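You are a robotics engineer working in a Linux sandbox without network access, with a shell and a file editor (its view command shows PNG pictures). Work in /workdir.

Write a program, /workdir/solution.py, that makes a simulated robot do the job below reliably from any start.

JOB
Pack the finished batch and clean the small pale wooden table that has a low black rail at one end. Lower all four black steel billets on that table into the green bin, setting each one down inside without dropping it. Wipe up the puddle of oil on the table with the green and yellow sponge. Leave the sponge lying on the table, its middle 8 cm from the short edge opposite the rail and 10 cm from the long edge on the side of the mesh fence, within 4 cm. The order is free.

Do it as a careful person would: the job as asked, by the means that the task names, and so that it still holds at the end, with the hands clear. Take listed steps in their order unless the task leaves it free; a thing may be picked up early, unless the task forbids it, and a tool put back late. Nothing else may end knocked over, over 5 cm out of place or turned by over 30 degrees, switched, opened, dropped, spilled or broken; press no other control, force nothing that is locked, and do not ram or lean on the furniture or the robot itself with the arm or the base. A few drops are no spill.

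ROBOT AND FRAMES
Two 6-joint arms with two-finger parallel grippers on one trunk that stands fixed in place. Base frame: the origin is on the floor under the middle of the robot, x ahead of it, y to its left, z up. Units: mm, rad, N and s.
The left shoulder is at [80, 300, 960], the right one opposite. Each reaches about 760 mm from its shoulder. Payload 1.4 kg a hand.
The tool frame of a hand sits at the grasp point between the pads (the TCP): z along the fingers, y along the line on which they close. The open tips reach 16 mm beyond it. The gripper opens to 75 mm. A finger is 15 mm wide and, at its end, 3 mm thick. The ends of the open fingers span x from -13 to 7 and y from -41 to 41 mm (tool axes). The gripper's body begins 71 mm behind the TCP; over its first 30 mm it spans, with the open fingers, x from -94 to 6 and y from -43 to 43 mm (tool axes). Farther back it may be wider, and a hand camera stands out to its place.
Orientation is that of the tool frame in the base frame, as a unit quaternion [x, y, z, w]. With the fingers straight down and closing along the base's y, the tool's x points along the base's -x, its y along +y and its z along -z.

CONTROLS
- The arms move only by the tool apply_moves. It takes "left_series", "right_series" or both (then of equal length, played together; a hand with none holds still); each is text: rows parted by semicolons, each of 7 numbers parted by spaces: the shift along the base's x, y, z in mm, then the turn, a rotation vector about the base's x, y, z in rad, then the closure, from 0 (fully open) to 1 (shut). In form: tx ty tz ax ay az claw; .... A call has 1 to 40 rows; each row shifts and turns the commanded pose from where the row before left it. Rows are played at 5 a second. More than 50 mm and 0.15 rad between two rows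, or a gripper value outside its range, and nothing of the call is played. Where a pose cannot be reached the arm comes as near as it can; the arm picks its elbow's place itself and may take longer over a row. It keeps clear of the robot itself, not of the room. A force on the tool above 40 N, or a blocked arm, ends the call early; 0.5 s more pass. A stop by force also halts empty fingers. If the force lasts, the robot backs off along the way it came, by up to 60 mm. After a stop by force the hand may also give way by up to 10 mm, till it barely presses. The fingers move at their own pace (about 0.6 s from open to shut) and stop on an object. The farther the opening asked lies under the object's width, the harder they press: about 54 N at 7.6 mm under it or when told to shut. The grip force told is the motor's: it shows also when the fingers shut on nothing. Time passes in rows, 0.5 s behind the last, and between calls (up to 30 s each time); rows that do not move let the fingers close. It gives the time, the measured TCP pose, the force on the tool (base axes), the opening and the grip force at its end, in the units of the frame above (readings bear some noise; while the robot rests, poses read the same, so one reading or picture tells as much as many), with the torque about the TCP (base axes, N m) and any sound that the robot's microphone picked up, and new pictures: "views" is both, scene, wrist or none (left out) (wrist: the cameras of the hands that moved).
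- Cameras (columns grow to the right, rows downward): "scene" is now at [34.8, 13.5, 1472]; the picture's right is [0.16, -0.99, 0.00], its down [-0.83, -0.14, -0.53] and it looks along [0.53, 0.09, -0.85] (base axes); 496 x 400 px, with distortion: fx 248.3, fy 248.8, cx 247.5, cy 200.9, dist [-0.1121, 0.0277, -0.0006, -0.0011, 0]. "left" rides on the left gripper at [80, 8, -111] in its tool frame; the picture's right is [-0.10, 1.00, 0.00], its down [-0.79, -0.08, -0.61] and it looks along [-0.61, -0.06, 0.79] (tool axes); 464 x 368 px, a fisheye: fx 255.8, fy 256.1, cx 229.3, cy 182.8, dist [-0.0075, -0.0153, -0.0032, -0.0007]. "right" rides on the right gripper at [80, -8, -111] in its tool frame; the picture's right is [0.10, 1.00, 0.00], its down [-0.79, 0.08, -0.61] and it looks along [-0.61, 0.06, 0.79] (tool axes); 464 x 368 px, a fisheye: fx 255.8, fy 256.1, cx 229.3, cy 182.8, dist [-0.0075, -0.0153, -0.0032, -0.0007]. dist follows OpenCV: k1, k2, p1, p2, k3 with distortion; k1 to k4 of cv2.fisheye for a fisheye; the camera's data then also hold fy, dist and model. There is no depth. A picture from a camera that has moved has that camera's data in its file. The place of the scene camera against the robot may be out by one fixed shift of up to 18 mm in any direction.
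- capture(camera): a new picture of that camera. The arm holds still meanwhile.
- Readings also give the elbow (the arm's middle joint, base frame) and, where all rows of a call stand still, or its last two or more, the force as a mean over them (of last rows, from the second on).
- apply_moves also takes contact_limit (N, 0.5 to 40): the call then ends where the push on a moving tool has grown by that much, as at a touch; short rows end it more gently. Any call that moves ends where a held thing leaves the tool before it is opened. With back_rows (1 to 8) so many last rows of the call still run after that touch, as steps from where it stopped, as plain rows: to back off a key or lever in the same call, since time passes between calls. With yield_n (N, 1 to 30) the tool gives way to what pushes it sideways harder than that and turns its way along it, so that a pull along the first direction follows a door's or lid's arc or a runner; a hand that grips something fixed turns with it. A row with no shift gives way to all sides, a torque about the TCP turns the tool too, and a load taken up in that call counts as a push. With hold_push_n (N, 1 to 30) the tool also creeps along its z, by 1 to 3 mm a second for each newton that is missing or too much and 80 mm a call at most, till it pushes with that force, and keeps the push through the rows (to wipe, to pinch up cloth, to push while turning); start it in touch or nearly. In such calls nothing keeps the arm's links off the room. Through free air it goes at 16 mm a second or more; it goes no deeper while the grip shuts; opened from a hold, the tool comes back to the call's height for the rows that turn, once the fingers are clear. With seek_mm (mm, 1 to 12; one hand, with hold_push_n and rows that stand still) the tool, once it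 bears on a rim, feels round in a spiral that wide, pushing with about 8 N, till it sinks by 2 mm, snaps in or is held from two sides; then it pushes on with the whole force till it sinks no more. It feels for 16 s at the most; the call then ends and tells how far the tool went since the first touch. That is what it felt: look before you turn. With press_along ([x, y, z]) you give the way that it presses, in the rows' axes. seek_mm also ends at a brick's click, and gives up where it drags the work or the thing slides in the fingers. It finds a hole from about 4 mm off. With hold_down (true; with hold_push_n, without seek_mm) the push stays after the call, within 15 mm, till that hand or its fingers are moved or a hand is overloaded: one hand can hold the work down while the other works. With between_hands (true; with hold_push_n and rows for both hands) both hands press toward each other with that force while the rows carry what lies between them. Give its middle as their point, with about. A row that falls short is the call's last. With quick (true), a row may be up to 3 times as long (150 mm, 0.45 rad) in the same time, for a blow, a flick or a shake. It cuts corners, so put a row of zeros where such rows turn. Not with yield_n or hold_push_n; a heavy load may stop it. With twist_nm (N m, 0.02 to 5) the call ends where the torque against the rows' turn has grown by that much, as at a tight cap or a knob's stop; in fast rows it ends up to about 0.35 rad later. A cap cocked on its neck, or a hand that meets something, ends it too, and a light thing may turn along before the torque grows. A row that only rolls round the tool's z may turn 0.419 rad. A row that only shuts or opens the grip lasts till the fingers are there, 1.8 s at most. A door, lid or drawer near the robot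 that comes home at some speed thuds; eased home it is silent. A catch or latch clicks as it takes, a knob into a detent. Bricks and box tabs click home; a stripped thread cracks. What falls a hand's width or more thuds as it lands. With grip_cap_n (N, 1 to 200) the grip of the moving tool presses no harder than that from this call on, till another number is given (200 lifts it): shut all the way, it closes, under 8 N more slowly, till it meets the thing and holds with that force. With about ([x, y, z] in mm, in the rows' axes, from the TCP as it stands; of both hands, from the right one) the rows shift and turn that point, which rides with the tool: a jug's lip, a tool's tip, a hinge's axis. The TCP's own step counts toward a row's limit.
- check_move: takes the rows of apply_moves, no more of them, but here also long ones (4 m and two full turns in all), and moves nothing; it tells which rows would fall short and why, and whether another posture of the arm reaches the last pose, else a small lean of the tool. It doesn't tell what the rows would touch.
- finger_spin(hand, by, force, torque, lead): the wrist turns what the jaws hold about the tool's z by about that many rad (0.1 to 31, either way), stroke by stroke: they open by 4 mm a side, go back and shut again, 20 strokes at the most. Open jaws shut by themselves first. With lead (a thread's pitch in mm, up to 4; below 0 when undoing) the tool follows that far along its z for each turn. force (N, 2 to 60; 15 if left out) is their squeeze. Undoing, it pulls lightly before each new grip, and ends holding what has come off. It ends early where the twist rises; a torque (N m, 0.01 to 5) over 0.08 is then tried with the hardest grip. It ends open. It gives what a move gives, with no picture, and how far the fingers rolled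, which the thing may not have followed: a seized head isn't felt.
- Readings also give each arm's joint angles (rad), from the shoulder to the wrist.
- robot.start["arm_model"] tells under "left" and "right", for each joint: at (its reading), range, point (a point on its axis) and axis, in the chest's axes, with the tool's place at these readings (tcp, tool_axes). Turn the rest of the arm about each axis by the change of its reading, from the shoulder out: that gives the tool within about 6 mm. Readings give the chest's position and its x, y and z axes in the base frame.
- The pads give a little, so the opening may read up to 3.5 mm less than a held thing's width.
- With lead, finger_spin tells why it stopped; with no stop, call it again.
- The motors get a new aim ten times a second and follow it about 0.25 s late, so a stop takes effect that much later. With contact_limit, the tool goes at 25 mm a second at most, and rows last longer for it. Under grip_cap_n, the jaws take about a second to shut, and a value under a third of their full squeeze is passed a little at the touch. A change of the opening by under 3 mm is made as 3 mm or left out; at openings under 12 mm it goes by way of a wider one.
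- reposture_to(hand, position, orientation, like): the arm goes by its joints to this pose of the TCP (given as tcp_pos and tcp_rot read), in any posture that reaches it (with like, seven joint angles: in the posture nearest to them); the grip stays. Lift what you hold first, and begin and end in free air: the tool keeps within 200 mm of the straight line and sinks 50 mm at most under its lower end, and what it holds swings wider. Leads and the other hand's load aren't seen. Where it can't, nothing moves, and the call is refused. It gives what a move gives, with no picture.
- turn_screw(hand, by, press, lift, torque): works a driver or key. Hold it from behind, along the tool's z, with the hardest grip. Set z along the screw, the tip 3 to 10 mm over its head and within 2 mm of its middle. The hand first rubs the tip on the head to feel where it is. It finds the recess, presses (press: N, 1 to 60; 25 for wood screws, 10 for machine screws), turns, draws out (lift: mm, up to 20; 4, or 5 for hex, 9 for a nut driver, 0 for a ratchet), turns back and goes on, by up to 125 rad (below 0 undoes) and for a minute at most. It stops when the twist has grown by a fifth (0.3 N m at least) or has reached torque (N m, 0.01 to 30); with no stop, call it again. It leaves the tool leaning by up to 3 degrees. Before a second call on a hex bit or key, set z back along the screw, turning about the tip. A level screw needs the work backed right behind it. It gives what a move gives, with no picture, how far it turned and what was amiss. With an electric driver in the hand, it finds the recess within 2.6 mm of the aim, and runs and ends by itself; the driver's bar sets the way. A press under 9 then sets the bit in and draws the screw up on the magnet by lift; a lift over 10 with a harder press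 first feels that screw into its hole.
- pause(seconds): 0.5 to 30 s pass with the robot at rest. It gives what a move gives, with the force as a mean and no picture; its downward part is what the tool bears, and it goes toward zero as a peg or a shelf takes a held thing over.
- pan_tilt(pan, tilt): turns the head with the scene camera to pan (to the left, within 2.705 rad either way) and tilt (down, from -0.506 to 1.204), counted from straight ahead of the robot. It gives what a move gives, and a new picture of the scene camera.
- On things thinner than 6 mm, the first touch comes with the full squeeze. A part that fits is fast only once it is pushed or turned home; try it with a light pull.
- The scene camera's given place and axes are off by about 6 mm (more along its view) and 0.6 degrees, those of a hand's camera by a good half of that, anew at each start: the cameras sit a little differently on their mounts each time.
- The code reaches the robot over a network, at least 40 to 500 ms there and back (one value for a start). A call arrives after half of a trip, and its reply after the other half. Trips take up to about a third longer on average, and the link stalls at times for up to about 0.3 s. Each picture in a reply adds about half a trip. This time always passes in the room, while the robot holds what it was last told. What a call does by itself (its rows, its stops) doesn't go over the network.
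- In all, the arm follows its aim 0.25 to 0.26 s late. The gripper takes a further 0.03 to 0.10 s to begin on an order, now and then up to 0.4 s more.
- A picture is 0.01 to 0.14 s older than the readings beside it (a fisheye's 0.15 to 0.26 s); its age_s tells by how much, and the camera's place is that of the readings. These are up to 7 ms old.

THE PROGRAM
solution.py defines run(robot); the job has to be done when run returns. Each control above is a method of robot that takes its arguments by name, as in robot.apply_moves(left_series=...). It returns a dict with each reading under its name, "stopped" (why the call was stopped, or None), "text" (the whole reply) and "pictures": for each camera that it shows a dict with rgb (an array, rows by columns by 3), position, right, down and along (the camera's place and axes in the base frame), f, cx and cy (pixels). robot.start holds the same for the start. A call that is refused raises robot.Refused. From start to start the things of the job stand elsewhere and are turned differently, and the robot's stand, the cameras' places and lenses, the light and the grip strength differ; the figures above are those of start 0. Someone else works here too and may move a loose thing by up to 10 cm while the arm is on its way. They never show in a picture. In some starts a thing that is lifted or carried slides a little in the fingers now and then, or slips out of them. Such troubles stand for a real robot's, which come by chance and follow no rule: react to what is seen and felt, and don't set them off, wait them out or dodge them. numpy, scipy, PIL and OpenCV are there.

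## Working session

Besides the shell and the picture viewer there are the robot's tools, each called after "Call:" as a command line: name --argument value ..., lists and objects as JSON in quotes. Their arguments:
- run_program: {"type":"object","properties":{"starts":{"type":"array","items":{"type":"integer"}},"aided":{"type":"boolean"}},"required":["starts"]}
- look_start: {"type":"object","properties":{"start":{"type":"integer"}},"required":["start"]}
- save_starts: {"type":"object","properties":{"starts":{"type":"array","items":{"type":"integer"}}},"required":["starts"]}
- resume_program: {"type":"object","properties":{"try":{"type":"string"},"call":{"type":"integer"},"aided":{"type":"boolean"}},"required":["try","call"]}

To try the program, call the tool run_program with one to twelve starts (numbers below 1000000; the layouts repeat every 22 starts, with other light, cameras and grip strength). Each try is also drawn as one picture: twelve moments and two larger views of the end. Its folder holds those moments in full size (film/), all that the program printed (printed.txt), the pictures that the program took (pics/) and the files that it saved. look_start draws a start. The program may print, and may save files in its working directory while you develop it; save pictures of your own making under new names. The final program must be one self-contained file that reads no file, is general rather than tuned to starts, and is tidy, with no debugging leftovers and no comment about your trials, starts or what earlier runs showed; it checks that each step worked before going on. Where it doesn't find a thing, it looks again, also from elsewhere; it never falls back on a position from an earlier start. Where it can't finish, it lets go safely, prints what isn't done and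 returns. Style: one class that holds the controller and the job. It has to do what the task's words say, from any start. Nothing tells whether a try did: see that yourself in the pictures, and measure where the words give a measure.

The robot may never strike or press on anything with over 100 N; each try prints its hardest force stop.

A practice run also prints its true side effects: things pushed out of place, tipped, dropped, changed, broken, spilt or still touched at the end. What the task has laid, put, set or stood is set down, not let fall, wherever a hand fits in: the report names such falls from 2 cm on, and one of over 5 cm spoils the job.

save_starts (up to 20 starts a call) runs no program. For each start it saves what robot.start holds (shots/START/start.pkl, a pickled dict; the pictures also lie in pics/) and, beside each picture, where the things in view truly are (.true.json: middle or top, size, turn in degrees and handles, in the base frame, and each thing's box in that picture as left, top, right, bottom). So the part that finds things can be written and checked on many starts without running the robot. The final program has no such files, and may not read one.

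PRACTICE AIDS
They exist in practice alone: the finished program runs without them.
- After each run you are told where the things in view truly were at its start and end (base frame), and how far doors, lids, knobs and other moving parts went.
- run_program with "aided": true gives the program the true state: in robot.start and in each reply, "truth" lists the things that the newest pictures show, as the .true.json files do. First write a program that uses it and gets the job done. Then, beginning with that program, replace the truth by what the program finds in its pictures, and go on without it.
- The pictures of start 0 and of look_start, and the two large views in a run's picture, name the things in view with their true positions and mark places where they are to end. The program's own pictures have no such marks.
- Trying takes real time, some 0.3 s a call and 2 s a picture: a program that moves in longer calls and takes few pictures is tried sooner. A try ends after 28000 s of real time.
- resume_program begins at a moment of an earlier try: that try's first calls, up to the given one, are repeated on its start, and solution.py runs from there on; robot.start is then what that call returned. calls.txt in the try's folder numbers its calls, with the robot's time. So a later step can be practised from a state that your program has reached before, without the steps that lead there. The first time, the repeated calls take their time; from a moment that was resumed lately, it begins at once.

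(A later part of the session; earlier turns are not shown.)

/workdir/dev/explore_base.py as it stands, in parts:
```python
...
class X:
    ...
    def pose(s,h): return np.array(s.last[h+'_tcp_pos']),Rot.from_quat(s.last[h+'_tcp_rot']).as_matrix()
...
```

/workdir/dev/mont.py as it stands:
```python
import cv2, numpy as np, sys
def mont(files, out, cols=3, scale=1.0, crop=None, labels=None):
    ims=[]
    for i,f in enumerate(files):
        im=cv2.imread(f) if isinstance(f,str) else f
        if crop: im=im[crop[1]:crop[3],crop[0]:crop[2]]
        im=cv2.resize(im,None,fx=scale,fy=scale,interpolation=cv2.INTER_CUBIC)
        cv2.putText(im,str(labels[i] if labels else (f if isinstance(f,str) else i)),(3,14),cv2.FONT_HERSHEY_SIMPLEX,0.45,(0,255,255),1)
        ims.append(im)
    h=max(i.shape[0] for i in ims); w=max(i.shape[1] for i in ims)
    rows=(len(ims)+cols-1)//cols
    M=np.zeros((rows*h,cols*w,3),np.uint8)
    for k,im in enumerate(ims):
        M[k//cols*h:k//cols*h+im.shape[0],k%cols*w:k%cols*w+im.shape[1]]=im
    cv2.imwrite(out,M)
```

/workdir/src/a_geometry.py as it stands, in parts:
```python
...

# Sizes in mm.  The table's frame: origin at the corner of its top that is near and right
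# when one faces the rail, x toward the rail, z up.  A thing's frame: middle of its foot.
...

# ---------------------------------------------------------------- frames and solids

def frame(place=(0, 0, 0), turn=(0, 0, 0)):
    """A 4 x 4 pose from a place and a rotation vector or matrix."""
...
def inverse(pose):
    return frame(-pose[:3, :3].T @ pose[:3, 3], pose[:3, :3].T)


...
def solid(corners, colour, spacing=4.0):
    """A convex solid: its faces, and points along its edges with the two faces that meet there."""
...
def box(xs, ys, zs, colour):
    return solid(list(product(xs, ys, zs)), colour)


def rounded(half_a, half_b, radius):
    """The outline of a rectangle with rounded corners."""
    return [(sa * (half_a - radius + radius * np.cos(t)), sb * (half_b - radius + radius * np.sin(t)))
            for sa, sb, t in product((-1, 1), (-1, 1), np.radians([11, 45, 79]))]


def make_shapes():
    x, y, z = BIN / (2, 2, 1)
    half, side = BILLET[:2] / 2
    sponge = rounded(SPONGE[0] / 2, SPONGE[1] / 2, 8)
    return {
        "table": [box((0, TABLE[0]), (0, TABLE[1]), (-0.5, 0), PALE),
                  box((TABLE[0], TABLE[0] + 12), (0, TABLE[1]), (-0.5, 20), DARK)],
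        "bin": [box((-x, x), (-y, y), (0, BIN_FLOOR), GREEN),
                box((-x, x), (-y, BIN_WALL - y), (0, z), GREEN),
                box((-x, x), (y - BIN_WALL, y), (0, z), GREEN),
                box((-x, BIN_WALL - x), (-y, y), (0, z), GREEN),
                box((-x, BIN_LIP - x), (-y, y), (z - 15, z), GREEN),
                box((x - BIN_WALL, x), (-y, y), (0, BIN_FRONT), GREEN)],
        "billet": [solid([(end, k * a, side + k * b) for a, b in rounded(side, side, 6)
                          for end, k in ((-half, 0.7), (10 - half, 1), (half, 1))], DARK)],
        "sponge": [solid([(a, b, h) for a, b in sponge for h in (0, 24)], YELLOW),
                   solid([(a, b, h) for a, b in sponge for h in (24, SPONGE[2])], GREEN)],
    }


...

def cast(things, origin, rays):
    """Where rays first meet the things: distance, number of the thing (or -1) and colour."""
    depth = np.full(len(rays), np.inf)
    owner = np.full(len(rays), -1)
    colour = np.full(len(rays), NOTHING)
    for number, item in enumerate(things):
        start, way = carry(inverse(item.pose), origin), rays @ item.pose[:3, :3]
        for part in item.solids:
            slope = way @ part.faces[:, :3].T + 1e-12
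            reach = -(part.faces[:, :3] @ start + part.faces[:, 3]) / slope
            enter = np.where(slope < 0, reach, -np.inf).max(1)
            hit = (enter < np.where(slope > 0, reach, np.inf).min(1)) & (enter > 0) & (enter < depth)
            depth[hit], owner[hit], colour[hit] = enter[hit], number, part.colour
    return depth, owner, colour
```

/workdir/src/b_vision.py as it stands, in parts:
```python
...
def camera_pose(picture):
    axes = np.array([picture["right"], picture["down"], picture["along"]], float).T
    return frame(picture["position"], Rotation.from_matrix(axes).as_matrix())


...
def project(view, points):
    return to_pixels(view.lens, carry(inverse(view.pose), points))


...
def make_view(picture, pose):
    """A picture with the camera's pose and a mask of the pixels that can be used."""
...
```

```bash
cd /workdir && cat src/b_vision.py && cat dev/lib.py dev/kin.py dev/explore_base.py
```

```text
# ---------------------------------------------------------------- pictures

def camera_pose(picture):
    axes = np.array([picture["right"], picture["down"], picture["along"]], float).T
    return frame(picture["position"], Rotation.from_matrix(axes).as_matrix())


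def to_pixels(lens, local):
    """Pixels of points given in the camera's frame."""
    x, y, z = np.moveaxis(local, -1, 0)
    k = lens["dist"]
    if lens["model"] == "fisheye":
        r = np.hypot(x, y) + 1e-9
        t = np.minimum(np.arctan2(r, z), 1.5)
        scale = t * np.polyval([k[3], k[2], k[1], k[0], 1], t * t) / r
        a, b = x * scale, y * scale
    else:
        x, y = x / np.maximum(z, 1e-6), y / np.maximum(z, 1e-6)
        r2 = x * x + y * y
        scale = np.polyval([k[4], k[1], k[0], 1], np.minimum(r2, 3.0))
        a = x * scale + 2 * k[2] * x * y + k[3] * (r2 + 2 * x * x)
        b = y * scale + 2 * k[3] * x * y + k[2] * (r2 + 2 * y * y)
    return np.stack([lens["f"] * a + lens["cx"], lens["fy"] * b + lens["cy"]], -1)


def project(view, points):
    return to_pixels(view.lens, carry(inverse(view.pose), points))


def sample(image, pixels):
    """The image at these pixels (any leading shape); zero outside it."""
    shape = pixels.shape[:-1]
    spots = np.clip(pixels.reshape(-1, 2), -1e4, 1e4).astype(np.float32)
    spots = np.pad(spots, ((0, -len(spots) % 512 + 512), (0, 0))).reshape(-1, 512, 2)
    values = cv2.remap(image, spots, None, cv2.INTER_LINEAR)
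    return values.reshape(-1, *image.shape[2:])[:int(np.prod(shape))].reshape(shape + image.shape[2:])


def make_view(picture, pose):
    """A picture with the camera's pose and a mask of the pixels that can be used."""
    rgb = picture["rgb"].astype(np.float32)
    rows, columns = np.indices(rgb.shape[:2])
    clear = np.ones(rgb.shape[:2], np.float32)
    if picture["model"] == "fisheye":
        clear[np.hypot(columns - picture["cx"], rows - picture["cy"]) > 0.98 * picture["f"]] = 0
    return Record(lens=picture, rgb=rgb, pose=pose, clear=clear, on_fingers=False)


def ramp(values, low, high):
    return np.clip((values - low) / (high - low), 0, 1)


def sort_colours(view, pixels):
    """Balances the view on the bright ones among these pixels and rates each pixel's colour."""
    probes = sample(view.rgb, pixels)[sample(view.clear, pixels) > 0.99]
    if len(probes) < 20:
        probes = view.rgb.reshape(-1, 3)
    paleness = probes.min(1)
    low, high = np.percentile(paleness, [60, 95])
    white = np.median(probes[(paleness >= low) & (paleness <= high)], axis=0) + 1
    red, green, blue = np.moveaxis(view.rgb / white, -1, 0)
    light = (red + green + blue) / 3
    view.tones = {PALE: light, DARK: -light, SHEEN: 2 * (red + blue),
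                  GREEN: 3 * (green - red), YELLOW: 2 * (red - blue)}
    smooth = {key: cv2.GaussianBlur(tone, (0, 0), 0.7) for key, tone in view.tones.items()}
    greenness = ramp(smooth[GREEN] / (smooth[PALE] + 0.1), 0.12, 0.42)
    yellowness = ramp(smooth[YELLOW] / (smooth[PALE] + 0.1), 0.35, 0.75) * (1 - greenness)
    grey = (1 - greenness) * (1 - yellowness)
    pale = ramp(smooth[PALE], 0.42, 0.62)
    view.maps = {PALE: grey * pale, DARK: grey * (1 - pale), GREEN: greenness, YELLOW: yellowness,
                 SHEEN: np.zeros_like(grey)}


def outlines(view, things):
    """Points of the things' outlines that should show as a change of colour in this view."""
    origin = view.pose[:3, 3]
    parts = [(number, part.colour, part.edges @ item.pose[:3, :3].T, item.pose[:3, 3])
             for number, item in enumerate(things) for part in item.solids]
    owner = np.concatenate([np.full(len(edges), number) for number, _, edges, _ in parts])
    inner = np.concatenate([np.full(len(edges), colour) for _, colour, edges, _ in parts])
    point = np.concatenate([edges[:, 0] + place for _, _, edges, place in parts])
    step, first, second = np.concatenate([edges[:, 1:] for _, _, edges, _ in parts]).transpose(1, 0, 2)
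    sight = point - origin
    pixel = project(view, point)
    keep = ((sight * first).sum(1) * (sight * second).sum(1) < 0) & (sample(view.clear, pixel) > 0.99)
    owner, inner, point, step, sight, pixel = (a[keep] for a in (owner, inner, point, step, sight, pixel))
    outward = unit(np.cross(step, sight))
    outward *= np.sign((outward * (first + second)[keep]).sum(1))[:, None]
    distance = np.linalg.norm(sight, axis=1)
    depth_in, owner_in, colour_in = cast(things, origin, unit(unit(sight) - 0.003 * outward))
    depth_out, _, outer = cast(things, origin, unit(unit(sight) + 0.008 * outward))
    keep = (owner_in == owner) & (colour_in == inner) & (outer != inner) & (depth_out > distance - 8)
    keep &= ~((inner == GREEN) & (outer == SHEEN))
    if not view.on_fingers:
        keep &= ~((inner == DARK) & (outer == NOTHING))
    along = project(view, point + step) - pixel
    normal = unit(along)[:, ::-1] * (1, -1)
    normal *= np.sign((normal * (project(view, point + outward) - pixel)).sum(1))[:, None]
    weight = np.minimum(np.linalg.norm(along, axis=1) / 4, 1)
    return Record(owner=owner[keep], inner=inner[keep], outer=outer[keep], point=point[keep],
                  pixel=pixel[keep], normal=normal[keep], weight=weight[keep])


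def match(view, edge, window):
    """How far along its normal each outline point finds its change of colour (nan: nowhere)."""
    fine = window <= 4
    pitch, width = (0.5, 3) if fine else (1.0, 3)
    offsets = np.arange(-window / pitch - width, window / pitch + width + 1) * pitch
    line = edge.pixel[:, None] + offsets[:, None] * edge.normal[:, None]
    aside = edge.normal[:, None, ::-1] * (1.2, -1.2)
    profile = np.zeros(line.shape[:2], np.float32)
    crease = (edge.inner == SHEEN) & (edge.outer == GREEN)
    inner, outer = (np.where((side == SHEEN) & ~crease, GREEN, side) for side in (edge.inner, edge.outer))
    for colour in (DARK, PALE, YELLOW, GREEN, SHEEN):
        sign = (inner == colour) * 1.0 - (outer == colour)
        rows = sign != 0
        image = (view.tones if fine else view.maps)[colour]
        profile[rows] = sign[rows, None] * np.mean(
            [sample(image, line[rows] + k * aside[rows]) for k in (-1, 0, 1)], axis=0)
    kernel = np.r_[np.ones(width), 0, -np.ones(width)][None] / width
    change = cv2.filter2D(profile, -1, kernel)
    change *= cv2.erode(sample(view.clear, line), np.ones_like(kernel, np.uint8)) > 0.99
    change, offsets = change[:, width:-width], offsets[width:-width]
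    best = (change * np.exp(-(offsets / (3 * window if fine else window)) ** 2)).argmax(1)
    inside = (best > 0) & (best < len(offsets) - 1)
    best = np.clip(best, 1, len(offsets) - 2)
    before, peak, after = (change[np.arange(len(best)), best + k] for k in (-1, 0, 1))
    between = np.clip(0.5 * (after - before) / np.maximum(2 * peak - before - after, 1e-6), -1, 1)
    return np.where(inside & (peak > (0.1 if fine else 0.3)), offsets[best] + between * pitch, np.nan)


def align(view, things, camera_doubt, windows):
    """Fits the camera's pose and the loose things' poses to the outlines in the view.

    Sets each thing's share of outline seen and returns the covariance of all unknowns."""
    size = 6 + 3 * len(things)
    stiffness = np.zeros((size, size))
    stiffness[:6, :6] = np.linalg.inv(camera_doubt)
    for number, item in enumerate(things):
        span = slice(6 + 3 * number, 9 + 3 * number)
        stiffness[span, span] = np.linalg.inv(item.doubt + np.diag([1e-6, 1e-6, 1e-10]))
    moved = np.zeros(size)
    normal_matrix = stiffness
    for window in windows:
        edge = outlines(view, things)
        miss = match(view, edge, window) if len(edge.point) else np.zeros(0)
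        found = ~np.isnan(miss)
        for number, item in enumerate(things):
            weight = edge.weight * (edge.owner == number)
            item.shown = weight.sum()
            item.seen = weight[found & (abs(miss) < 1.5)].sum() / (item.shown + 1e-6)
        if not found.any():
            continue
        point, pixel, normal, owner, miss = (a[found] for a in (edge.point, edge.pixel, edge.normal, edge.owner, miss))
        slope = np.stack([((project(view, point + 0.1 * axis) - pixel) * normal).sum(1) / 0.1
                          for axis in np.eye(3)], 1)
        jacobian = np.zeros((len(point), size))
        jacobian[:, :6] = -np.c_[slope, np.cross(point - view.pose[:3, 3], slope)]
        for number, item in enumerate(things):
            rows = owner == number
            local = slope[rows] @ item.pose[:3, :3]
            twist = np.c_[local, np.cross(carry(inverse(item.pose), point[rows]), local)]
            jacobian[rows, 6 + 3 * number:9 + 3 * number] = twist[:, item.free]
            if item.held:
                jacobian[rows, :6] = 0
        scale = max(0.6, window / 5)
        step = np.zeros(size)
        for softness in (3, 2, 1, 1, 1):
            weight = edge.weight[found] / (1 + ((miss - jacobian @ step) / (softness * scale)) ** 2) / (2 * scale) ** 2
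            normal_matrix = stiffness + jacobian.T @ (weight[:, None] * jacobian)
            step = np.linalg.solve(normal_matrix, jacobian.T @ (weight * miss) - stiffness @ moved)
        moved += step
        before, view.pose = view.pose, nudged(view.pose, step[:6])
        for item, own in zip(things, step[6:].reshape(-1, 3)):
            twist = np.zeros(6)
            twist[item.free] = own
            item.pose = item.pose @ frame(twist[:3], twist[3:])
            if item.held:
                item.pose = view.pose @ inverse(before) @ item.pose
    return np.linalg.inv(normal_matrix)

import sys, pickle, json, glob
sys.path.insert(0,'/workdir/dev')
from mont import mont
for f in sorted(glob.glob('/workdir/src/[a-z]_*.py')): exec(compile(open(f).read(),f,'exec'))
np.set_printoptions(precision=1,suppress=True,linewidth=170)
def draw(view,things,S=2,window=3,gamma=.6):
    im=(255*(view.lens['rgb'][...,::-1]/255.)**gamma).astype('uint8').copy()
    im[view.clear<.5]//=2
    im=cv2.resize(im,None,fx=S,fy=S,interpolation=cv2.INTER_CUBIC)
    e=outlines(view,things); m=match(view,e,window)
    for p,d in zip(e.pixel,m):
        c=(255,0,255) if np.isnan(d) else (0,0,255) if abs(d)<1.5 else (0,255,255)
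        cv2.circle(im,tuple(np.int32(((p+.5)*S-.5)*8)),7,c,-1,cv2.LINE_AA,3)
    return im
def truth_things(T,origin,doubt=(.3,.3,.002)):
    out=[thing('table',np.eye(4),(0,0,0))]
    for o in T:
        k={'ground steel billet':'billet','pass bin':'bin','sponge':'sponge'}.get(o['name'])
        if k:
            c=np.array(o['centre'])-origin
            out.append(thing(k,flat(c[0],c[1],np.radians(90 if k=='sponge' else o['yaw']-90),0),doubt))
    return out
def table_probe(view):
    g=np.array([(x,y,0) for x in np.arange(10,TABLE[0],15) for y in np.arange(10,TABLE[1],15)])
    return project(view,g)
import numpy as np
from scipy.spatial.transform import Rotation as Rot
class Arm:
    def __init__(s,m,chest=(0,0,960)):
        s.idx=[i for i in range(7) if np.linalg.norm(m['axis'][i])>.5]
        s.q0=np.array(m['at'])[s.idx]; s.rng=np.array(m['range'])[s.idx]
        s.pt=np.array(m['point'])[s.idx]+chest; s.ax=np.array(m['axis'])[s.idx]; s.ax/=np.linalg.norm(s.ax,axis=1)[:,None]
        s.tcp=np.array(m['tcp'])+chest; u,_,vt=np.linalg.svd(np.array(m['tool_axes']).T); s.R=u@vt
    def fk(s,q,jac=False):
        R=np.eye(3); t=np.zeros(3); A=[];P=[]
        for i in range(6):
            a=s.ax[i]; A.append(R@a); P.append(R@s.pt[i]+t)
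            K=np.array([[0,-a[2],a[1]],[a[2],0,-a[0]],[-a[1],a[0],0]]); d=q[i]-s.q0[i]
            Ri=np.eye(3)+np.sin(d)*K+(1-np.cos(d))*K@K
            t=t+R@(s.pt[i]-Ri@s.pt[i]); R=R@Ri
        p=R@s.tcp+t
        if not jac: return p,R@s.R
        A=np.array(A);P=np.array(P)
        return p,R@s.R,np.vstack([np.cross(A,p-P).T,A.T])
    def ik(s,p,R,q=None,margin=0.04):
        lo=s.rng[:,0]+margin; hi=s.rng[:,1]-margin; lo[2]=0.3
        q=s.q0.copy() if q is None else np.array(q,float)
        for _ in range(40):
            pp,RR,J=s.fk(q,True); e=np.r_[p-pp,200*Rot.from_matrix(R@RR.T).as_rotvec()]; J[3:]*=200
            if np.linalg.norm(e)<.2: break
            dq=np.linalg.solve(J.T@J+25*np.eye(6),J.T@e); dq*=min(1,.4/np.abs(dq).max())
            q=np.clip(q+dq,lo,hi)
        return q,np.linalg.norm(e)
import numpy as np, pickle, time
from scipy.spatial.transform import Rotation as Rot
np.set_printoptions(precision=1,suppress=True,linewidth=160)
DOWN=np.diag([-1.,1,-1])
def ori(yaw=0,pitch=0,side=0):
    return Rot.from_euler('z',yaw,degrees=True).as_matrix()@Rot.from_euler('x',side,degrees=True).as_matrix()@Rot.from_euler('y',-pitch,degrees=True).as_matrix()@DOWN
class X:
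    def __init__(s,robot):
        s.r=robot; s.last=robot.start; s.log=[('start',robot.start)]; s.claw={'left':0,'right':0}
    def pose(s,h): return np.array(s.last[h+'_tcp_pos']),Rot.from_quat(s.last[h+'_tcp_rot']).as_matrix()
    def call(s,name,tag='',**k):
        r=getattr(s.r,name)(**k)
        if 'left_tcp_pos' in r: s.last=r
        s.log.append((tag or name,r)); return r
    def show(s,h,tag=''):
        r=s.last; p,R=s.pose(h)
        print(tag,'t',r['time'],h,p,'rv',np.degrees(Rot.from_matrix(R@DOWN.T).as_rotvec()),'F',r[h+'_contact_force'],'T',r[h+'_ft_torque'],'op',r[h+'_opening'],r[h+'_grasp_force'],'q',r[h+'_joint angles'],r['stopped'])
    def rows(s,h,d,w,step=30,claw=None,tail=0):
        if claw is not None: s.claw[h]=claw
        n=int(max(1,np.ceil(np.linalg.norm(d)/step),np.ceil(np.linalg.norm(w)/0.12)))
        row=' '.join('%.4f'%v for v in np.r_[np.array(d)/n,np.array(w)/n,s.claw[h]])
        return ';'.join([row]*n+['0 0 0 0 0 0 %.3f'%s.claw[h]]*tail)
    def go(s,h,p,R=None,step=30,claw=None,tail=0,tag='',**k):
        p0,R0=s.pose(h); w=np.zeros(3) if R is None else Rot.from_matrix(R@R0.T).as_rotvec()
        r=s.call('apply_moves',tag,**{h+'_series':s.rows(h,np.array(p)-p0,w,step,claw,tail)},**k); s.show(h,tag+' go %s'%np.array(p)); return r
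    def rel(s,h,d,w=(0,0,0),step=30,claw=None,tail=0,tag='',**k):
        r=s.call('apply_moves',tag,**{h+'_series':s.rows(h,d,w,step,claw,tail)},**k); s.show(h,tag+' rel %s'%np.array(d)); return r
    def cap(s,c,tag=''): return s.call('capture',tag,camera=c)
    def save(s): pickle.dump(s.log,open('log.pkl','wb'))
```

```bash
cd /workdir && cat dev/t6.py dev/t7.py dev/mont.py solution.py | head -400
```

```text
exec(open('/workdir/dev/lib.py').read())
from scipy.spatial import cKDTree
T=json.load(open('shots/0/pics/000_scene.true.json'))['things']
P=dict(x0=244.1,x1=719.2,y0=-185.5,y1=163,railh=20, bxn=-113.3,bxf=113,bxft=116,byb=70.6,byt=74.7,bz=124.8,wall=4,fl=9,front=66,frx=116,bxnt=-114.4,fy=67,fx=108,fz=7,
       ln=-49.1,lf=47,side=16.05,rad=5.7,tap=.61,tapl=11.6, sl=46.7,sw=31.95,sh=29.85,sy=24.8,sr=7.6)
def build(P):
    p=Record(**P); z=p.bz
    def wall(s): return solid([(x,s*y,h) for h,ys,xs in((0,(p.byb,p.fy+.3),(p.bxn,p.bxf)),(z,(p.byt,p.byt-4),(p.bxnt,p.bxft))) for x in xs for y in ys],GREEN)
    def fl(s): return solid([(x-j,s*(y-k),h) for h,y,x in((60,(p.byb+p.byt)/2,(p.bxf+p.bxft)/2),(z,p.byt,p.bxft)) for j in(.5,4) for k in(1,p.fl)],GREEN)
    SHAPES['table']=[box((p.x0,p.x1),(p.y0,p.y1),(-.5,0),PALE),box((p.x1,p.x1+12),(p.y0,p.y1),(-.5,p.railh),DARK)]
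    SHAPES['bin']=[box((-p.fx,p.fx),(-p.fy,p.fy),(p.fz-.1,p.fz),SHEEN),wall(1),wall(-1),fl(1),fl(-1),
        solid([(x,s*y,h) for h,y,xs in((0,p.byb,(p.bxn,-p.fx)),(z,p.byt,(p.bxnt,-p.fx))) for s in(-1,1) for x in xs],GREEN),
        solid([(x,s*p.byb,h) for h,xs in((0,(p.fx,p.bxf)),(p.front,(p.frx-4,p.frx))) for s in(-1,1) for x in xs],GREEN)]
    SHAPES['billet']=[solid([(e,k*a,16.5+k*b) for a,b in rounded(p.side,p.side,p.rad) for e,k in((p.ln,p.tap),(p.ln+p.tapl,1),(p.lf,1))],DARK)]
    sp=rounded(p.sl,p.sw,p.sr)
    SHAPES['sponge']=[solid([(a,b,h) for a,b in sp for h in(0,p.sy)],YELLOW),solid([(a,b,h) for a,b in sp for h in(p.sy,p.sh)],GREEN)]
    return truth_things(T,np.array([0,0,720.]),(0,0,0))
V=[];last={}
th=build(P)
for s in (0,5):
  for t,r in pickle.load(open(f'runs/005_start{s}/log.pkl','rb')):
    if t!='view': continue
    (c,p),=r['pictures'].items()
    v=make_view(p,frame((0,0,-720))@camera_pose(p))
    m=np.zeros_like(v.clear); cv2.fillPoly(m,[np.array([(163,138),(178,150),(178,262),(285,262),(285,150),(297,136),(400,255),(390,368),(80,368),(68,255)])],1); v.clear[m>0]=0
    g=np.array([(x,y,0) for x in np.arange(257,700,15) for y in np.arange(-175,160,15)])
    sort_colours(v,project(v,g)); read=v.pose
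    if (s,c) in last: v.pose=nudged(read,last[s,c]); align(v,th,np.diag([6,6,6,.015,.015,.015])**2,(16,10,6,4,3,3))
    else: align(v,th,np.diag([15,15,15,.06,.06,.06])**2,(40,25,14,8,4,3,3))
    last[s,c]=gap(read,v.pose); V.append(v)
keys=list(P); H={k:(.03 if k=='tap' else .5) for k in keys}
def resid(v,e,pts,key):
    d,i=cKDTree(np.c_[e.pixel,e.normal*8,e.owner*100+e.inner*1000]).query(key)
    return np.where(d<8,((pts-e.pixel[i])*e.normal[i]).sum(1),np.nan)
for it in range(5):
    th=build(P); alts=[build(dict(P,**{k:P[k]+H[k]})) for k in keys]
    A=np.eye(len(keys))*np.array([1/H[k]**2 for k in keys])*.3; b=np.zeros(len(keys)); tot=[]
    for v in V:
        align(v,th,np.diag([15,15,15,.06,.06,.06])**2,(4,4))
        e=outlines(v,th); m=match(v,e,4); ok=~np.isnan(m); pts=(e.pixel+m[:,None]*e.normal)[ok]
        key=np.c_[pts,e.normal[ok]*8,e.owner[ok]*100+e.inner[ok]*1000]; r=resid(v,e,pts,key)
        Js=np.stack([(resid(v,outlines(v,a),pts,key)-r)/H[k] for a,k in zip(alts,keys)],1)
        Jc=[]
        for k in range(6):
            d=np.zeros(6); d[k]=.3 if k<3 else .002; vv=Record(**vars(v)); vv.pose=nudged(v.pose,d); Jc.append((resid(vv,outlines(vv,th),pts,key)-r)/d[k])
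        J=np.c_[Js,np.array(Jc).T]; good=np.isfinite(J).all(1)&np.isfinite(r); J=J[good]; r=r[good]
        w=e.weight[ok][good]/(1+(r/.8)**2); N=J.T@(w[:,None]*J); g=J.T@(w*r); n=len(keys)
        K=N[:n,n:]@np.linalg.inv(N[n:,n:]+np.diag([1e-2]*3+[300]*3)); A+=N[:n,:n]-K@N[n:,:n]; b+=g[:n]-K@g[n:]; tot.append(np.median(abs(r)))
    d=-np.linalg.solve(A,b)
    for k,x in zip(keys,d): P[k]=round(float(P[k]+x),2)
    print(np.mean(tot).round(3),P if it>3 else '',flush=True)
th=build(P)
print([round(float((align(v,th,np.eye(6)*1e-9,(3,)),th[2].seen)[1]),2) for v in V])
mont([draw(V[i],th,S=1.4) for i in (7,9,10,11,17,20)],'dev/m0.png',cols=3)
src=open('/workdir/dev/t6.py').read()
exec(src[:src.index('V=[]')])
P={'x0': 244.08, 'x1': 719.25, 'y0': -185.55, 'y1': 163.03, 'railh': 19.8, 'bxn': -113.28, 'bxf': 117.54, 'byb': 70.56, 'byt': 74.74, 'bz': 124.79, 'wall': 9.25, 'front': 67.87, 'bxnt': -114.39, 'ln': -49.14, 'lf': 47.02, 'side': 16.04, 'rad': 5.69, 'tap': 0.61, 'tapl': 11.59, 'sl': 46.73, 'sw': 31.95, 'sh': 29.85, 'sy': 24.83, 'sr': 7.56}
from kin import Arm
out={}
for s in (0,2,5):
  L=pickle.load(open(f'runs/005_start{s}/log.pkl','rb')); V=[]
  for t,r in L:
    if t!='view': continue
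    (c,p),=r['pictures'].items(); th=build(P)
    v=make_view(p,frame((0,0,-720))@camera_pose(p)); read=v.pose
    m=np.zeros_like(v.clear); cv2.fillPoly(m,[np.array([(163,138),(178,150),(178,262),(285,262),(285,150),(297,136),(400,255),(390,368),(80,368),(68,255)])],1); v.clear[m>0]=0
    g=np.array([(x,y,0) for x in np.arange(257,700,15) for y in np.arange(-175,160,15)])
    sort_colours(v,project(v,g)); C=align(v,th,np.diag([15,15,15,.06,.06,.06])**2,(40,25,14,8,4,3,3))
    tcp=frame((0,0,-720))@frame(r[c+'_tcp_pos'],Rot.from_quat(r[c+'_tcp_rot']).as_matrix()) if (Rot:=Rotation) else 0
    true=v.pose@inverse(read)@tcp; g=gap(tcp,true)
    if s!=2: print(s,c,tcp[:3,3],'err',g[:3],np.degrees(g[3:]),'sd',np.sqrt(np.diag(C))[:3],round(th[0].seen,2))
    V.append((c,v,read,C[:6,:6],np.array(r[c+'_joint angles'])))
  out[s]=V
  for h in('left','right'):
    A=Arm(L[0][1]['arm_model'][h]); rows=[];ys=[]
    for c,v,read,C,q in V:
        if c!=h: continue
        p,R,J=A.fk(q[A.idx],True); d=read[:3,3]+(0,0,720)-p
        J[:3]+=np.cross(J[3:].T,d).T
        M=np.zeros((6,6)); M[:3,:3]=read[:3,:3]; M[3:,3:]=read[:3,:3]
        rows.append(np.c_[J*.03,M*[3,3,3,.006,.006,.006]]); ys.append(gap(read,v.pose))
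    W=np.array([1,1,1,200,200,200.]); Jf=np.vstack([r*W[:,None] for r in rows]); y=np.concatenate([a*W for a in ys])
    x=np.linalg.solve(Jf.T@Jf+np.eye(12)*2,Jf.T@y); res=(y-Jf@x).reshape(-1,6)/W
    print(s,h,'offs deg',np.degrees(x[:6]*.03),'mount',x[6:9]*3,'res',res[:,:3].std(0),np.degrees(res[:,3:].std(0)))
ims=[]
for i,z in ((5,7),(6,7),(12,7),(6,125),(12,125),(5,125)):
    v=out[0][i][1]; X,Y=np.meshgrid(np.arange(130,-130,-.5),np.arange(85,-85,-.5),indexing='ij')
    o=sample(v.rgb,project(v,np.stack([X+530,Y+80,0*X+z],-1)))[...,::-1]; o=(255*(o/255)**.7).astype('uint8').copy()
    for k in range(-120,130,10): cv2.line(o,(170-(6 if k%50 else 14),(130-k)*2),(170+(6 if k%50 else 14),(130-k)*2),(0,0,255))
    for k in range(-80,90,10): cv2.line(o,((85-k)*2,260-(6 if k%50 else 14)),((85-k)*2,260+(6 if k%50 else 14)),(0,0,255))
    ims.append(o)
mont(ims,'dev/m0.png',cols=6)
import cv2, numpy as np, sys
def mont(files, out, cols=3, scale=1.0, crop=None, labels=None):
    ims=[]
    for i,f in enumerate(files):
        im=cv2.imread(f) if isinstance(f,str) else f
        if crop: im=im[crop[1]:crop[3],crop[0]:crop[2]]
        im=cv2.resize(im,None,fx=scale,fy=scale,interpolation=cv2.INTER_CUBIC)
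        cv2.putText(im,str(labels[i] if labels else (f if isinstance(f,str) else i)),(3,14),cv2.FONT_HERSHEY_SIMPLEX,0.45,(0,255,255),1)
        ims.append(im)
    h=max(i.shape[0] for i in ims); w=max(i.shape[1] for i in ims)
    rows=(len(ims)+cols-1)//cols
    M=np.zeros((rows*h,cols*w,3),np.uint8)
    for k,im in enumerate(ims):
        M[k//cols*h:k//cols*h+im.shape[0],k%cols*w:k%cols*w+im.shape[1]]=im
    cv2.imwrite(out,M)
import numpy as np, pickle, time
from scipy.spatial.transform import Rotation as Rot
np.set_printoptions(precision=1,suppress=True,linewidth=160)
DOWN=np.diag([-1.,1,-1])
def ori(yaw=0,pitch=0,side=0):
    return Rot.from_euler('z',yaw,degrees=True).as_matrix()@Rot.from_euler('x',side,degrees=True).as_matrix()@Rot.from_euler('y',-pitch,degrees=True).as_matrix()@DOWN
class X:
    def __init__(s,robot):
        s.r=robot; s.last=robot.start; s.log=[('start',robot.start)]; s.claw={'left':0,'right':0}
    def pose(s,h): return np.array(s.last[h+'_tcp_pos']),Rot.from_quat(s.last[h+'_tcp_rot']).as_matrix()
    def call(s,name,tag='',**k):
        r=getattr(s.r,name)(**k)
        if 'left_tcp_pos' in r: s.last=r
        s.log.append((tag or name,r)); return r
    def show(s,h,tag=''):
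        r=s.last; p,R=s.pose(h)
        print(tag,'t',r['time'],h,p,'rv',np.degrees(Rot.from_matrix(R@DOWN.T).as_rotvec()),'F',r[h+'_contact_force'],'T',r[h+'_ft_torque'],'op',r[h+'_opening'],r[h+'_grasp_force'],'q',r[h+'_joint angles'],r['stopped'])
    def rows(s,h,d,w,step=30,claw=None,tail=0):
        if claw is not None: s.claw[h]=claw
        n=int(max(1,np.ceil(np.linalg.norm(d)/step),np.ceil(np.linalg.norm(w)/0.12)))
        row=' '.join('%.4f'%v for v in np.r_[np.array(d)/n,np.array(w)/n,s.claw[h]])
        return ';'.join([row]*n+['0 0 0 0 0 0 %.3f'%s.claw[h]]*tail)
    def go(s,h,p,R=None,step=30,claw=None,tail=0,tag='',**k):
        p0,R0=s.pose(h); w=np.zeros(3) if R is None else Rot.from_matrix(R@R0.T).as_rotvec()
        r=s.call('apply_moves',tag,**{h+'_series':s.rows(h,np.array(p)-p0,w,step,claw,tail)},**k); s.show(h,tag+' go %s'%np.array(p)); return r
    def rel(s,h,d,w=(0,0,0),step=30,claw=None,tail=0,tag='',**k):
        r=s.call('apply_moves',tag,**{h+'_series':s.rows(h,d,w,step,claw,tail)},**k); s.show(h,tag+' rel %s'%np.array(d)); return r
    def cap(s,c,tag=''): return s.call('capture',tag,camera=c)
    def save(s): pickle.dump(s.log,open('log.pkl','wb'))
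def run(robot):
    x=X(robot)
    try:
        x.call('pan_tilt',pan=0,tilt=1.0)
        x.go('left',[370,250,930],ori())
        for p,o in (([330,140,900],ori()),([320,140,810],ori(0,10)),([320,30,810],ori(0,20)),([340,-60,900],ori(0,5)),([330,-110,820],ori(0,22)),
                    ([400,20,950],ori(0,5)),([475,100,900],ori(0,8)),([475,55,900],ori(0,8,-10)),([560,80,930],ori(0,25)),([585,60,900],ori(0,30,-10)),([520,80,960],ori(-40,15)),([540,120,900],ori(-75,10)),([480,80,950],ori(0,10))):
            x.go('left',p,o,tail=2,views='wrist',tag='view')
        x.go('left',[370,280,930],ori())
        x.go('right',[380,-220,930],ori())
        for p,o in (([330,-117,900],ori()),([320,-117,810],ori(0,10)),([320,-40,810],ori(0,20)),([400,-20,950],ori(0,5)),([480,50,920],ori(10,25)),([540,60,920],ori(30,30)),
                    ([480,-60,900],ori(75,15)),([460,-110,820],ori(90,20)),([560,-100,820],ori(20,22)),([470,-110,830],ori(-30,10)),([460,-110,850],ori(-70,0))):
            x.go('right',p,o,tail=2,views='wrist',tag='view')
        x.go('right',[380,-280,930],ori())
    finally: x.save()
```

View /workdir/start0/pics/000_scene.png

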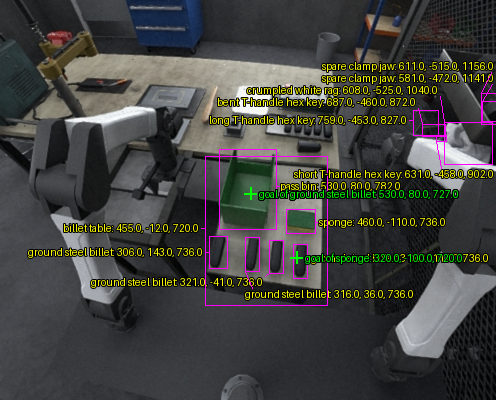

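```bash
cd /workdir && cat > dev/t8.py <<'EOF'
exec(open('/workdir/dev/lib.py').read())
L=pickle.load(open('runs/005_start0/log.pkl','rb'))
V=[list(r['pictures'].values())[0]['rgb'][...,::-1].copy() for t,r in L if t=='view']
V=[(255*(v/255.)**.7).astype('uint8') for v in V]
mont([V[i] for i in (0,1,2,5,7,9,10,13,14,17,19,21)],'dev/m0.png',cols=4)
print(L[0][1].keys()); print(L[0][1]['arm_model']['left']); print(L[2][1]['text'])
print({k:v for k,v in L[0][1]['pictures']['left'].items() if k!='rgb'})
EOF
python dev/t8.py; cat shots/0/pics/000_scene.true.json | head -c 3000; cat runs/005_start0/calls.txt | head
```

```text
dict_keys(['stopped', 'text', 'time', 'left_tcp_pos', 'left_tcp_rot', 'left_contact_force', 'left_ft_torque', 'left_opening', 'left_grasp_force', 'left_joint angles', 'left_elbow', 'right_tcp_pos', 'right_tcp_rot', 'right_contact_force', 'right_ft_torque', 'right_opening', 'right_grasp_force', 'right_joint angles', 'right_elbow', 'chest position', 'chest axes', 'head pan, tilt', 'pictures', 'arm_model'])
{'at': [0.00506, 0.46548, 0.0, 1.627, 1.04737, 1.57097, -0.00332], 'range': [[-2.58309, 3.01942], [-1.53589, 2.05949], [0.0, 0.0], [0.03491, 3.05433], [-1.53589, 1.53589], [0.03491, 3.10669], [-2.05949, 2.05949]], 'point': [[60.0, 300.0, -40.9], [80.0, 299.9, 0.0], [80.0, 299.9, 0.0], [198.5, 299.3, 235.9], [440.8, 298.1, 165.8], [480.4, 297.9, 91.9], [441.0, 298.1, 56.5]], 'axis': [[0.0, 0.0, -1.0], [0.005, 1.0, 0.0], [0.0, 0.0, 0.0], [0.005, 1.0, 0.0], [0.005, 1.0, 0.0], [1.0, -0.005, 0.0018], [-0.0018, -0.0001, 1.0]], 'slides': [False, False, False, False, False, False, False], 'tcp': [397.2, 298.5, -74.5], 'tool_axes': [[-1.0, 0.0083, -0.0018], [0.0083, 1.0, 0.0001], [0.0018, 0.0001, -1.0]]}
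time: 3.2
left_tcp_pos: [368.7, 251.7, 924.6]
left_tcp_rot: [0.0, 1.0, 0.0, -0.009]
left_contact_force: [1.9, -0.1, -0.9]
left_ft_torque: [0.01, -0.01, -0.04]
left_opening: 74.9
left_grasp_force: 0.0
left_joint angles: [0.136, 0.354, 0.0, 1.63, 1.175, 1.569, 0.134]
left_elbow: [170.1, 285.0, 1208.0]
right_tcp_pos: [399.9, -299.7, 884.7]
right_tcp_rot: [-0.005, 1.0, -0.004, 0.005]
right_contact_force: [0.8, 0.6, -0.3]
right_ft_torque: [-0.02, 0.01, -0.01]
right_opening: 74.9
right_grasp_force: 0.0
right_joint angles: [0.005, 0.468, 0.0, 1.627, 1.037, 1.578, -0.005]
right_elbow: [198.9, -298.9, 1196.1]
left joints allow a turn about the tool's z of: [2.269, -1.92]
chest position: [-0.0, -0.0, 960.0]
chest axes: [[1.0, 0.0, 0.0], [0.0, 1.0, 0.0], [0.0, 0.0, 1.0]]
head pan, tilt: [0.002, 1.002]
{'position': array([317.3, 306.1, 996.3]), 'right': array([ 0.1,  1. , -0. ]), 'down': array([ 0.8, -0.1,  0.6]), 'along': array([ 0.6, -0.1, -0.8]), 'f': 255.8, 'cx': 229.3, 'cy': 182.8, 'fy': 256.1, 'dist': array([-0., -0., -0., -0.]), 'model': 'fisheye', 'age_s': 0.172}
{"time_s": 0.0, "things": [{"name": "ground steel billet", "centre": [319.0, -117.0, 736.0], "size": [33.0, 99.0, 33.0], "yaw": 90.0, "tilt": 0, "foot_top_z": [720.0, 753.0], "box": [293, 244, 307, 278]}, {"name": "pass bin", "centre": [530.0, 80.0, 782.0], "size": [150.0, 235.0, 125.0], "yaw": 90.0, "tilt": 0, "foot_top_z": [720.0, 845.0], "handles": [[644.0, 80.0, 785.0]], "box": [219, 149, 276, 229]}, {"name": "ground steel billet", "centre": [321.0, -41.0, 736.0], "size": [33.0, 99.0, 33.0], "yaw": 90.0, "tilt": 0, "foot_top_z": [720.0, 753.0], "box": [269, 240, 283, 273]}, {"name": "ground steel billet", "centre": [316.0, 36.0, 736.0], "size": [33.0, 99.0, 33.0], "yaw": 90.0, "tilt": 0, "foot_top_z": [720.0, 753.0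], "box": [245, 237, 259, 271]}, {"name": "ground steel billet", "centre": [306.0, 143.0, 736.0], "size": [33.0, 99.0, 33.0], "yaw": 90.0, "tilt": 0, "foot_top_z": [720.0, 753.0], "box": [209, 236, 227, 268]}, {"name": "sponge", "centre": [460.0, -110.0, 736.0], "corners": [[430.0, -65.0, 723.0], [430.0, -155.0, 723.0], [490.0, -155.0, 723.0], [490.0, -65.0, 749.0]], "top_z": 752.0, "box": [286, 209, 315, 233]}, {"name": "billet table", "top": [455.0, -12.0, 720.0], "size": [331.0, 413.0], "yaw": 90.0, "box": [205, 156, 327, 305]}, {"name": "short T-handle hex key", "centre": [631.0, -458.0, 902.0], "size": [78.0, 7.0, 233.0], "yaw": 125.0, "tilt": 0, "foot_top_z": [785.0, 1018.0], "box": [436, 135, 446, 141]}, {"name": "bent T-handle hex key", "centre": [687.0, -460.0, 872.0], "size": [84.0, 7.0, 293.0], "yaw": 110.0, "tilt": 0, "foot_top_z": [725.0, 1018.0], "box": [422, 124, 445, 136]}, {"name": "crumpled white rag", "centre": [608.0, -525.0, 1040.0], "corners": [[528.0, -548.0, 1038.0], [645.0, -573.0, 1012.0], [685.0, -491.0, 1038.0], [544.0, -491.0, 1033.0]], "top_z": 1069.0, "own_corners": [[645.0, -573.0, 1012.0], [654.0, -511.0, 1016.0], [584.0, -498.0, 1012.0], [573.0, -541.0, 1018.0]], "lies_open": 0.43, "box": [444, 122, 492, 164]}, {"name": "spare clamp jaw", "centre": [581.0, -472.0, 1141.0], "size": [32.0, 30.0, 66.0], "yaw": 88.0, "tilt": 0, "foot_top_z": [1108.0, 1174.0], "box": [482, 101, 502, 121]}, {"name": "long T-handle hex key", "centre": [759.0, -453.0, 827.0], "size": [72.0, 8.0, 383.0], "yaw": 102.0, "tilt": 0, "foot_top_z": [635.0, 1018.0], "box": [413, 110, 438, 135]}, {"name": "spare clamp jaw", "centre": [611.0, -515.0, 1156.0], "size": [32.0, 40.0, 95.0], "yaw": 98.0, "tilt": 0, "foot_top_z": [1108.0, 1203.0], "box": [481, 93, 502, 124]}]}1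 1.4 s pan_tilt
2 3.2 s apply_moves
3 5.6 s apply_moves
4 8.0 s apply_moves
5 10.4 s apply_moves
6 13.1 s apply_moves
7 15.4 s apply_moves
8 18.4 s apply_moves
9 20.8 s apply_moves
10 22.8 s apply_moves
```

View /workdir/dev/m0.png

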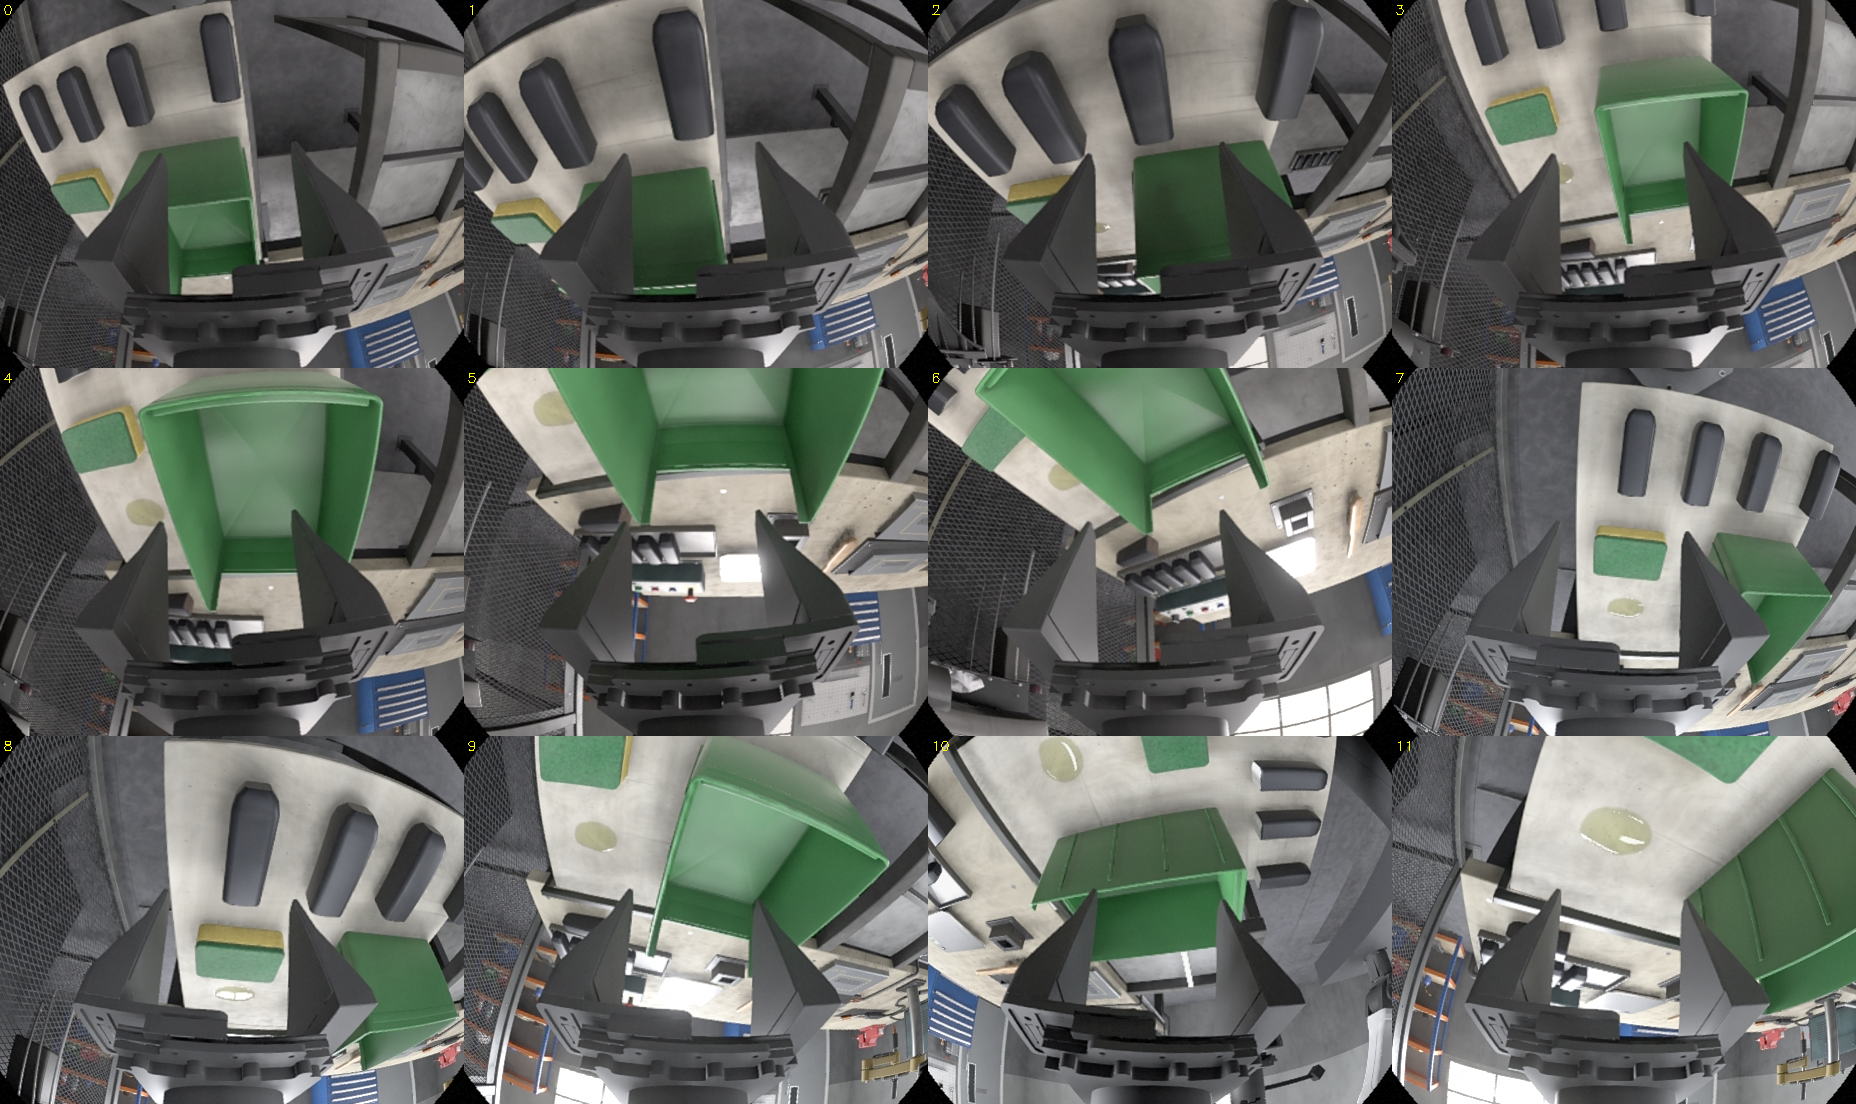

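```bash
cd /workdir && python - <<'EOF'
s=open('src/a_geometry.py').read()
head=s[:s.index('# Sizes in mm')]
mid=s[s.index('# ---------------------------------------------------------------- frames'):s.index('def make_shapes')]
tail=s[s.index('def cast('):]
const='''# Sizes in mm.  The table's frame: origin at the corner of its top that lies opposite the rail
# and on the fence's side, x toward the rail, y away from the fence, z up.  A thing's frame:
# origin in the middle of its foot, x along its length (the bin's toward its low wall).
TABLE = np.array([475.0, 348.5])
TABLE_HEIGHT = 720.0
BIN_INSIDE, BIN_FLOOR, BIN_RIM = np.array([109.0, 67.0]), 5.0, 124.6
SIZES = {"billet": np.array([98.0, 32.2, 32.6]), "sponge": np.array([93.6, 64.0, 30.0])}
SPONGE_GOAL = np.array([80.0, 100.0])
FULL_OPENING = 75.0
NOTHING, PALE, DARK, GREEN, YELLOW, SHEEN = range(6)


'''
shapes='''def bin_solids():
    x, y = BIN_INSIDE
    parts = [box((-x, x), (-y, y), (BIN_FLOOR - 0.1, BIN_FLOOR), SHEEN)]
    walls = [[(-113.4, 70.3, 0), (-x, 70.3, 0), (-114.6, 75, BIN_RIM), (-x, 75, BIN_RIM)],
             [(x, 70.3, 0), (112.3, 70.3, 0), (113, 70.3, 68.4), (117, 70.3, 68.4)]]
    parts += [solid([(a, side * b, c) for a, b, c in wall for side in (-1, 1)], GREEN) for wall in walls]
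    flank = [*product((-113.4, 112.3), (y, 70.3), [0]), *product((-114.6, 117), (71, 75), [BIN_RIM])]
    flange = [*product((110.7, 114.2), (62.4, 71.7), [60]), *product((113, 116.5), (64.7, 74), [BIN_RIM])]
    return parts + [solid(np.multiply(part, (1, side, 1)), GREEN)
                    for part in (flank, flange) for side in (-1, 1)]


def finger_solids(opening):
    """The two fingers in the tool's frame."""
    sections = [(16, -3, 5, 2), (6, -9, 6, 3.5), (-62, -95, 6, 22)]
    return [solid([(x, side * (opening / 2 + y), z) for z, back, front, thickness in sections
                   for x in (back, front) for y in (0, thickness)], DARK) for side in (-1, 1)]


SHAPES = {
    "table": [box((0, TABLE[0]), (0, TABLE[1]), (-0.5, 0), PALE),
              box((TABLE[0], TABLE[0] + 12), (0, TABLE[1]), (-0.5, 20), DARK)],
    "bin": bin_solids(),
    "billet": [solid([(end, k * a, 16.5 + k * b) for a, b in rounded(16.05, 16.05, 5.7)
                      for end, k in ((-49.3, 0.61), (-37.6, 1), (46.9, 1))], DARK)],
    "sponge": [solid([(a, b, z) for a, b in rounded(46.8, 32, 7.5) for z in heights], colour)
               for heights, colour in (((0, 25), YELLOW), ((25, 30), GREEN))],
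    "fingers": finger_solids(FULL_OPENING),
}


def thing(kind, pose, doubt=(8.0, 8.0, 0.1), free=(0, 1, 5), held=False):
    """A thing with its pose, the three ways in which that may be off, and their covariance."""
    return Record(kind=kind, solids=SHAPES[kind], pose=pose, free=list(free), held=held,
                  doubt=np.diag(np.square(doubt)), shown=0.0, seen=0.0)


'''
open('src/a_geometry.py','w').write(head+const+mid+shapes+tail)
EOF
cat > dev/t8.py <<'EOF'
exec(open('/workdir/dev/lib.py').read())
ims=[]
for s in (0,2,5):
  L=pickle.load(open(f'runs/005_start{s}/log.pkl','rb'))
  V=[r for t,r in L if t=='view']
  for i in (3,8,13,21):
    r=V[i]; (c,p),=r['pictures'].items()
    tcp=frame(r[c+'_tcp_pos'],Rotation.from_quat(r[c+'_tcp_rot']).as_matrix())
    v=make_view(p,inverse(tcp)@camera_pose(p))
    if i in(3,13): print(c,v.pose[:3,3].round(2).tolist(),np.degrees(Rotation.from_matrix(v.pose[:3,:3]).as_rotvec()),r[c+'_opening'])
    S=3; im=cv2.resize((255*(p['rgb'][...,::-1]/255.)**.55).astype('uint8'),None,fx=S,fy=S,interpolation=cv2.INTER_CUBIC)
    for f in SHAPES['fingers']:
        for q in project(v,f.edges[:,0]): cv2.circle(im,tuple(np.int32((q+.5)*S)),1,(0,0,255),-1)
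    if i in(8,21): ims.append(im[120*S:300*S,60*S:410*S])
mont(ims,'dev/m0.png',cols=2,scale=.9)
EOF
python dev/t8.py
```

```text
left [79.64, 6.87, -111.13] [-28.4 -31.3  91.7] 74.9
right [80.4, -7.2, -109.89] [-30.6 -27.7  81.1] 74.9
left [80.28, 6.81, -111.25] [-28.6 -31.4  91.8] 75.0
right [80.11, -7.14, -109.99] [-30.6 -27.8  81.2] 75.0
left [79.66, 8.47, -111.27] [-28.3 -31.3  91.8] 75.0
right [80.87, -8.03, -110.1] [-30.6 -27.7  81.1] 75.0
```

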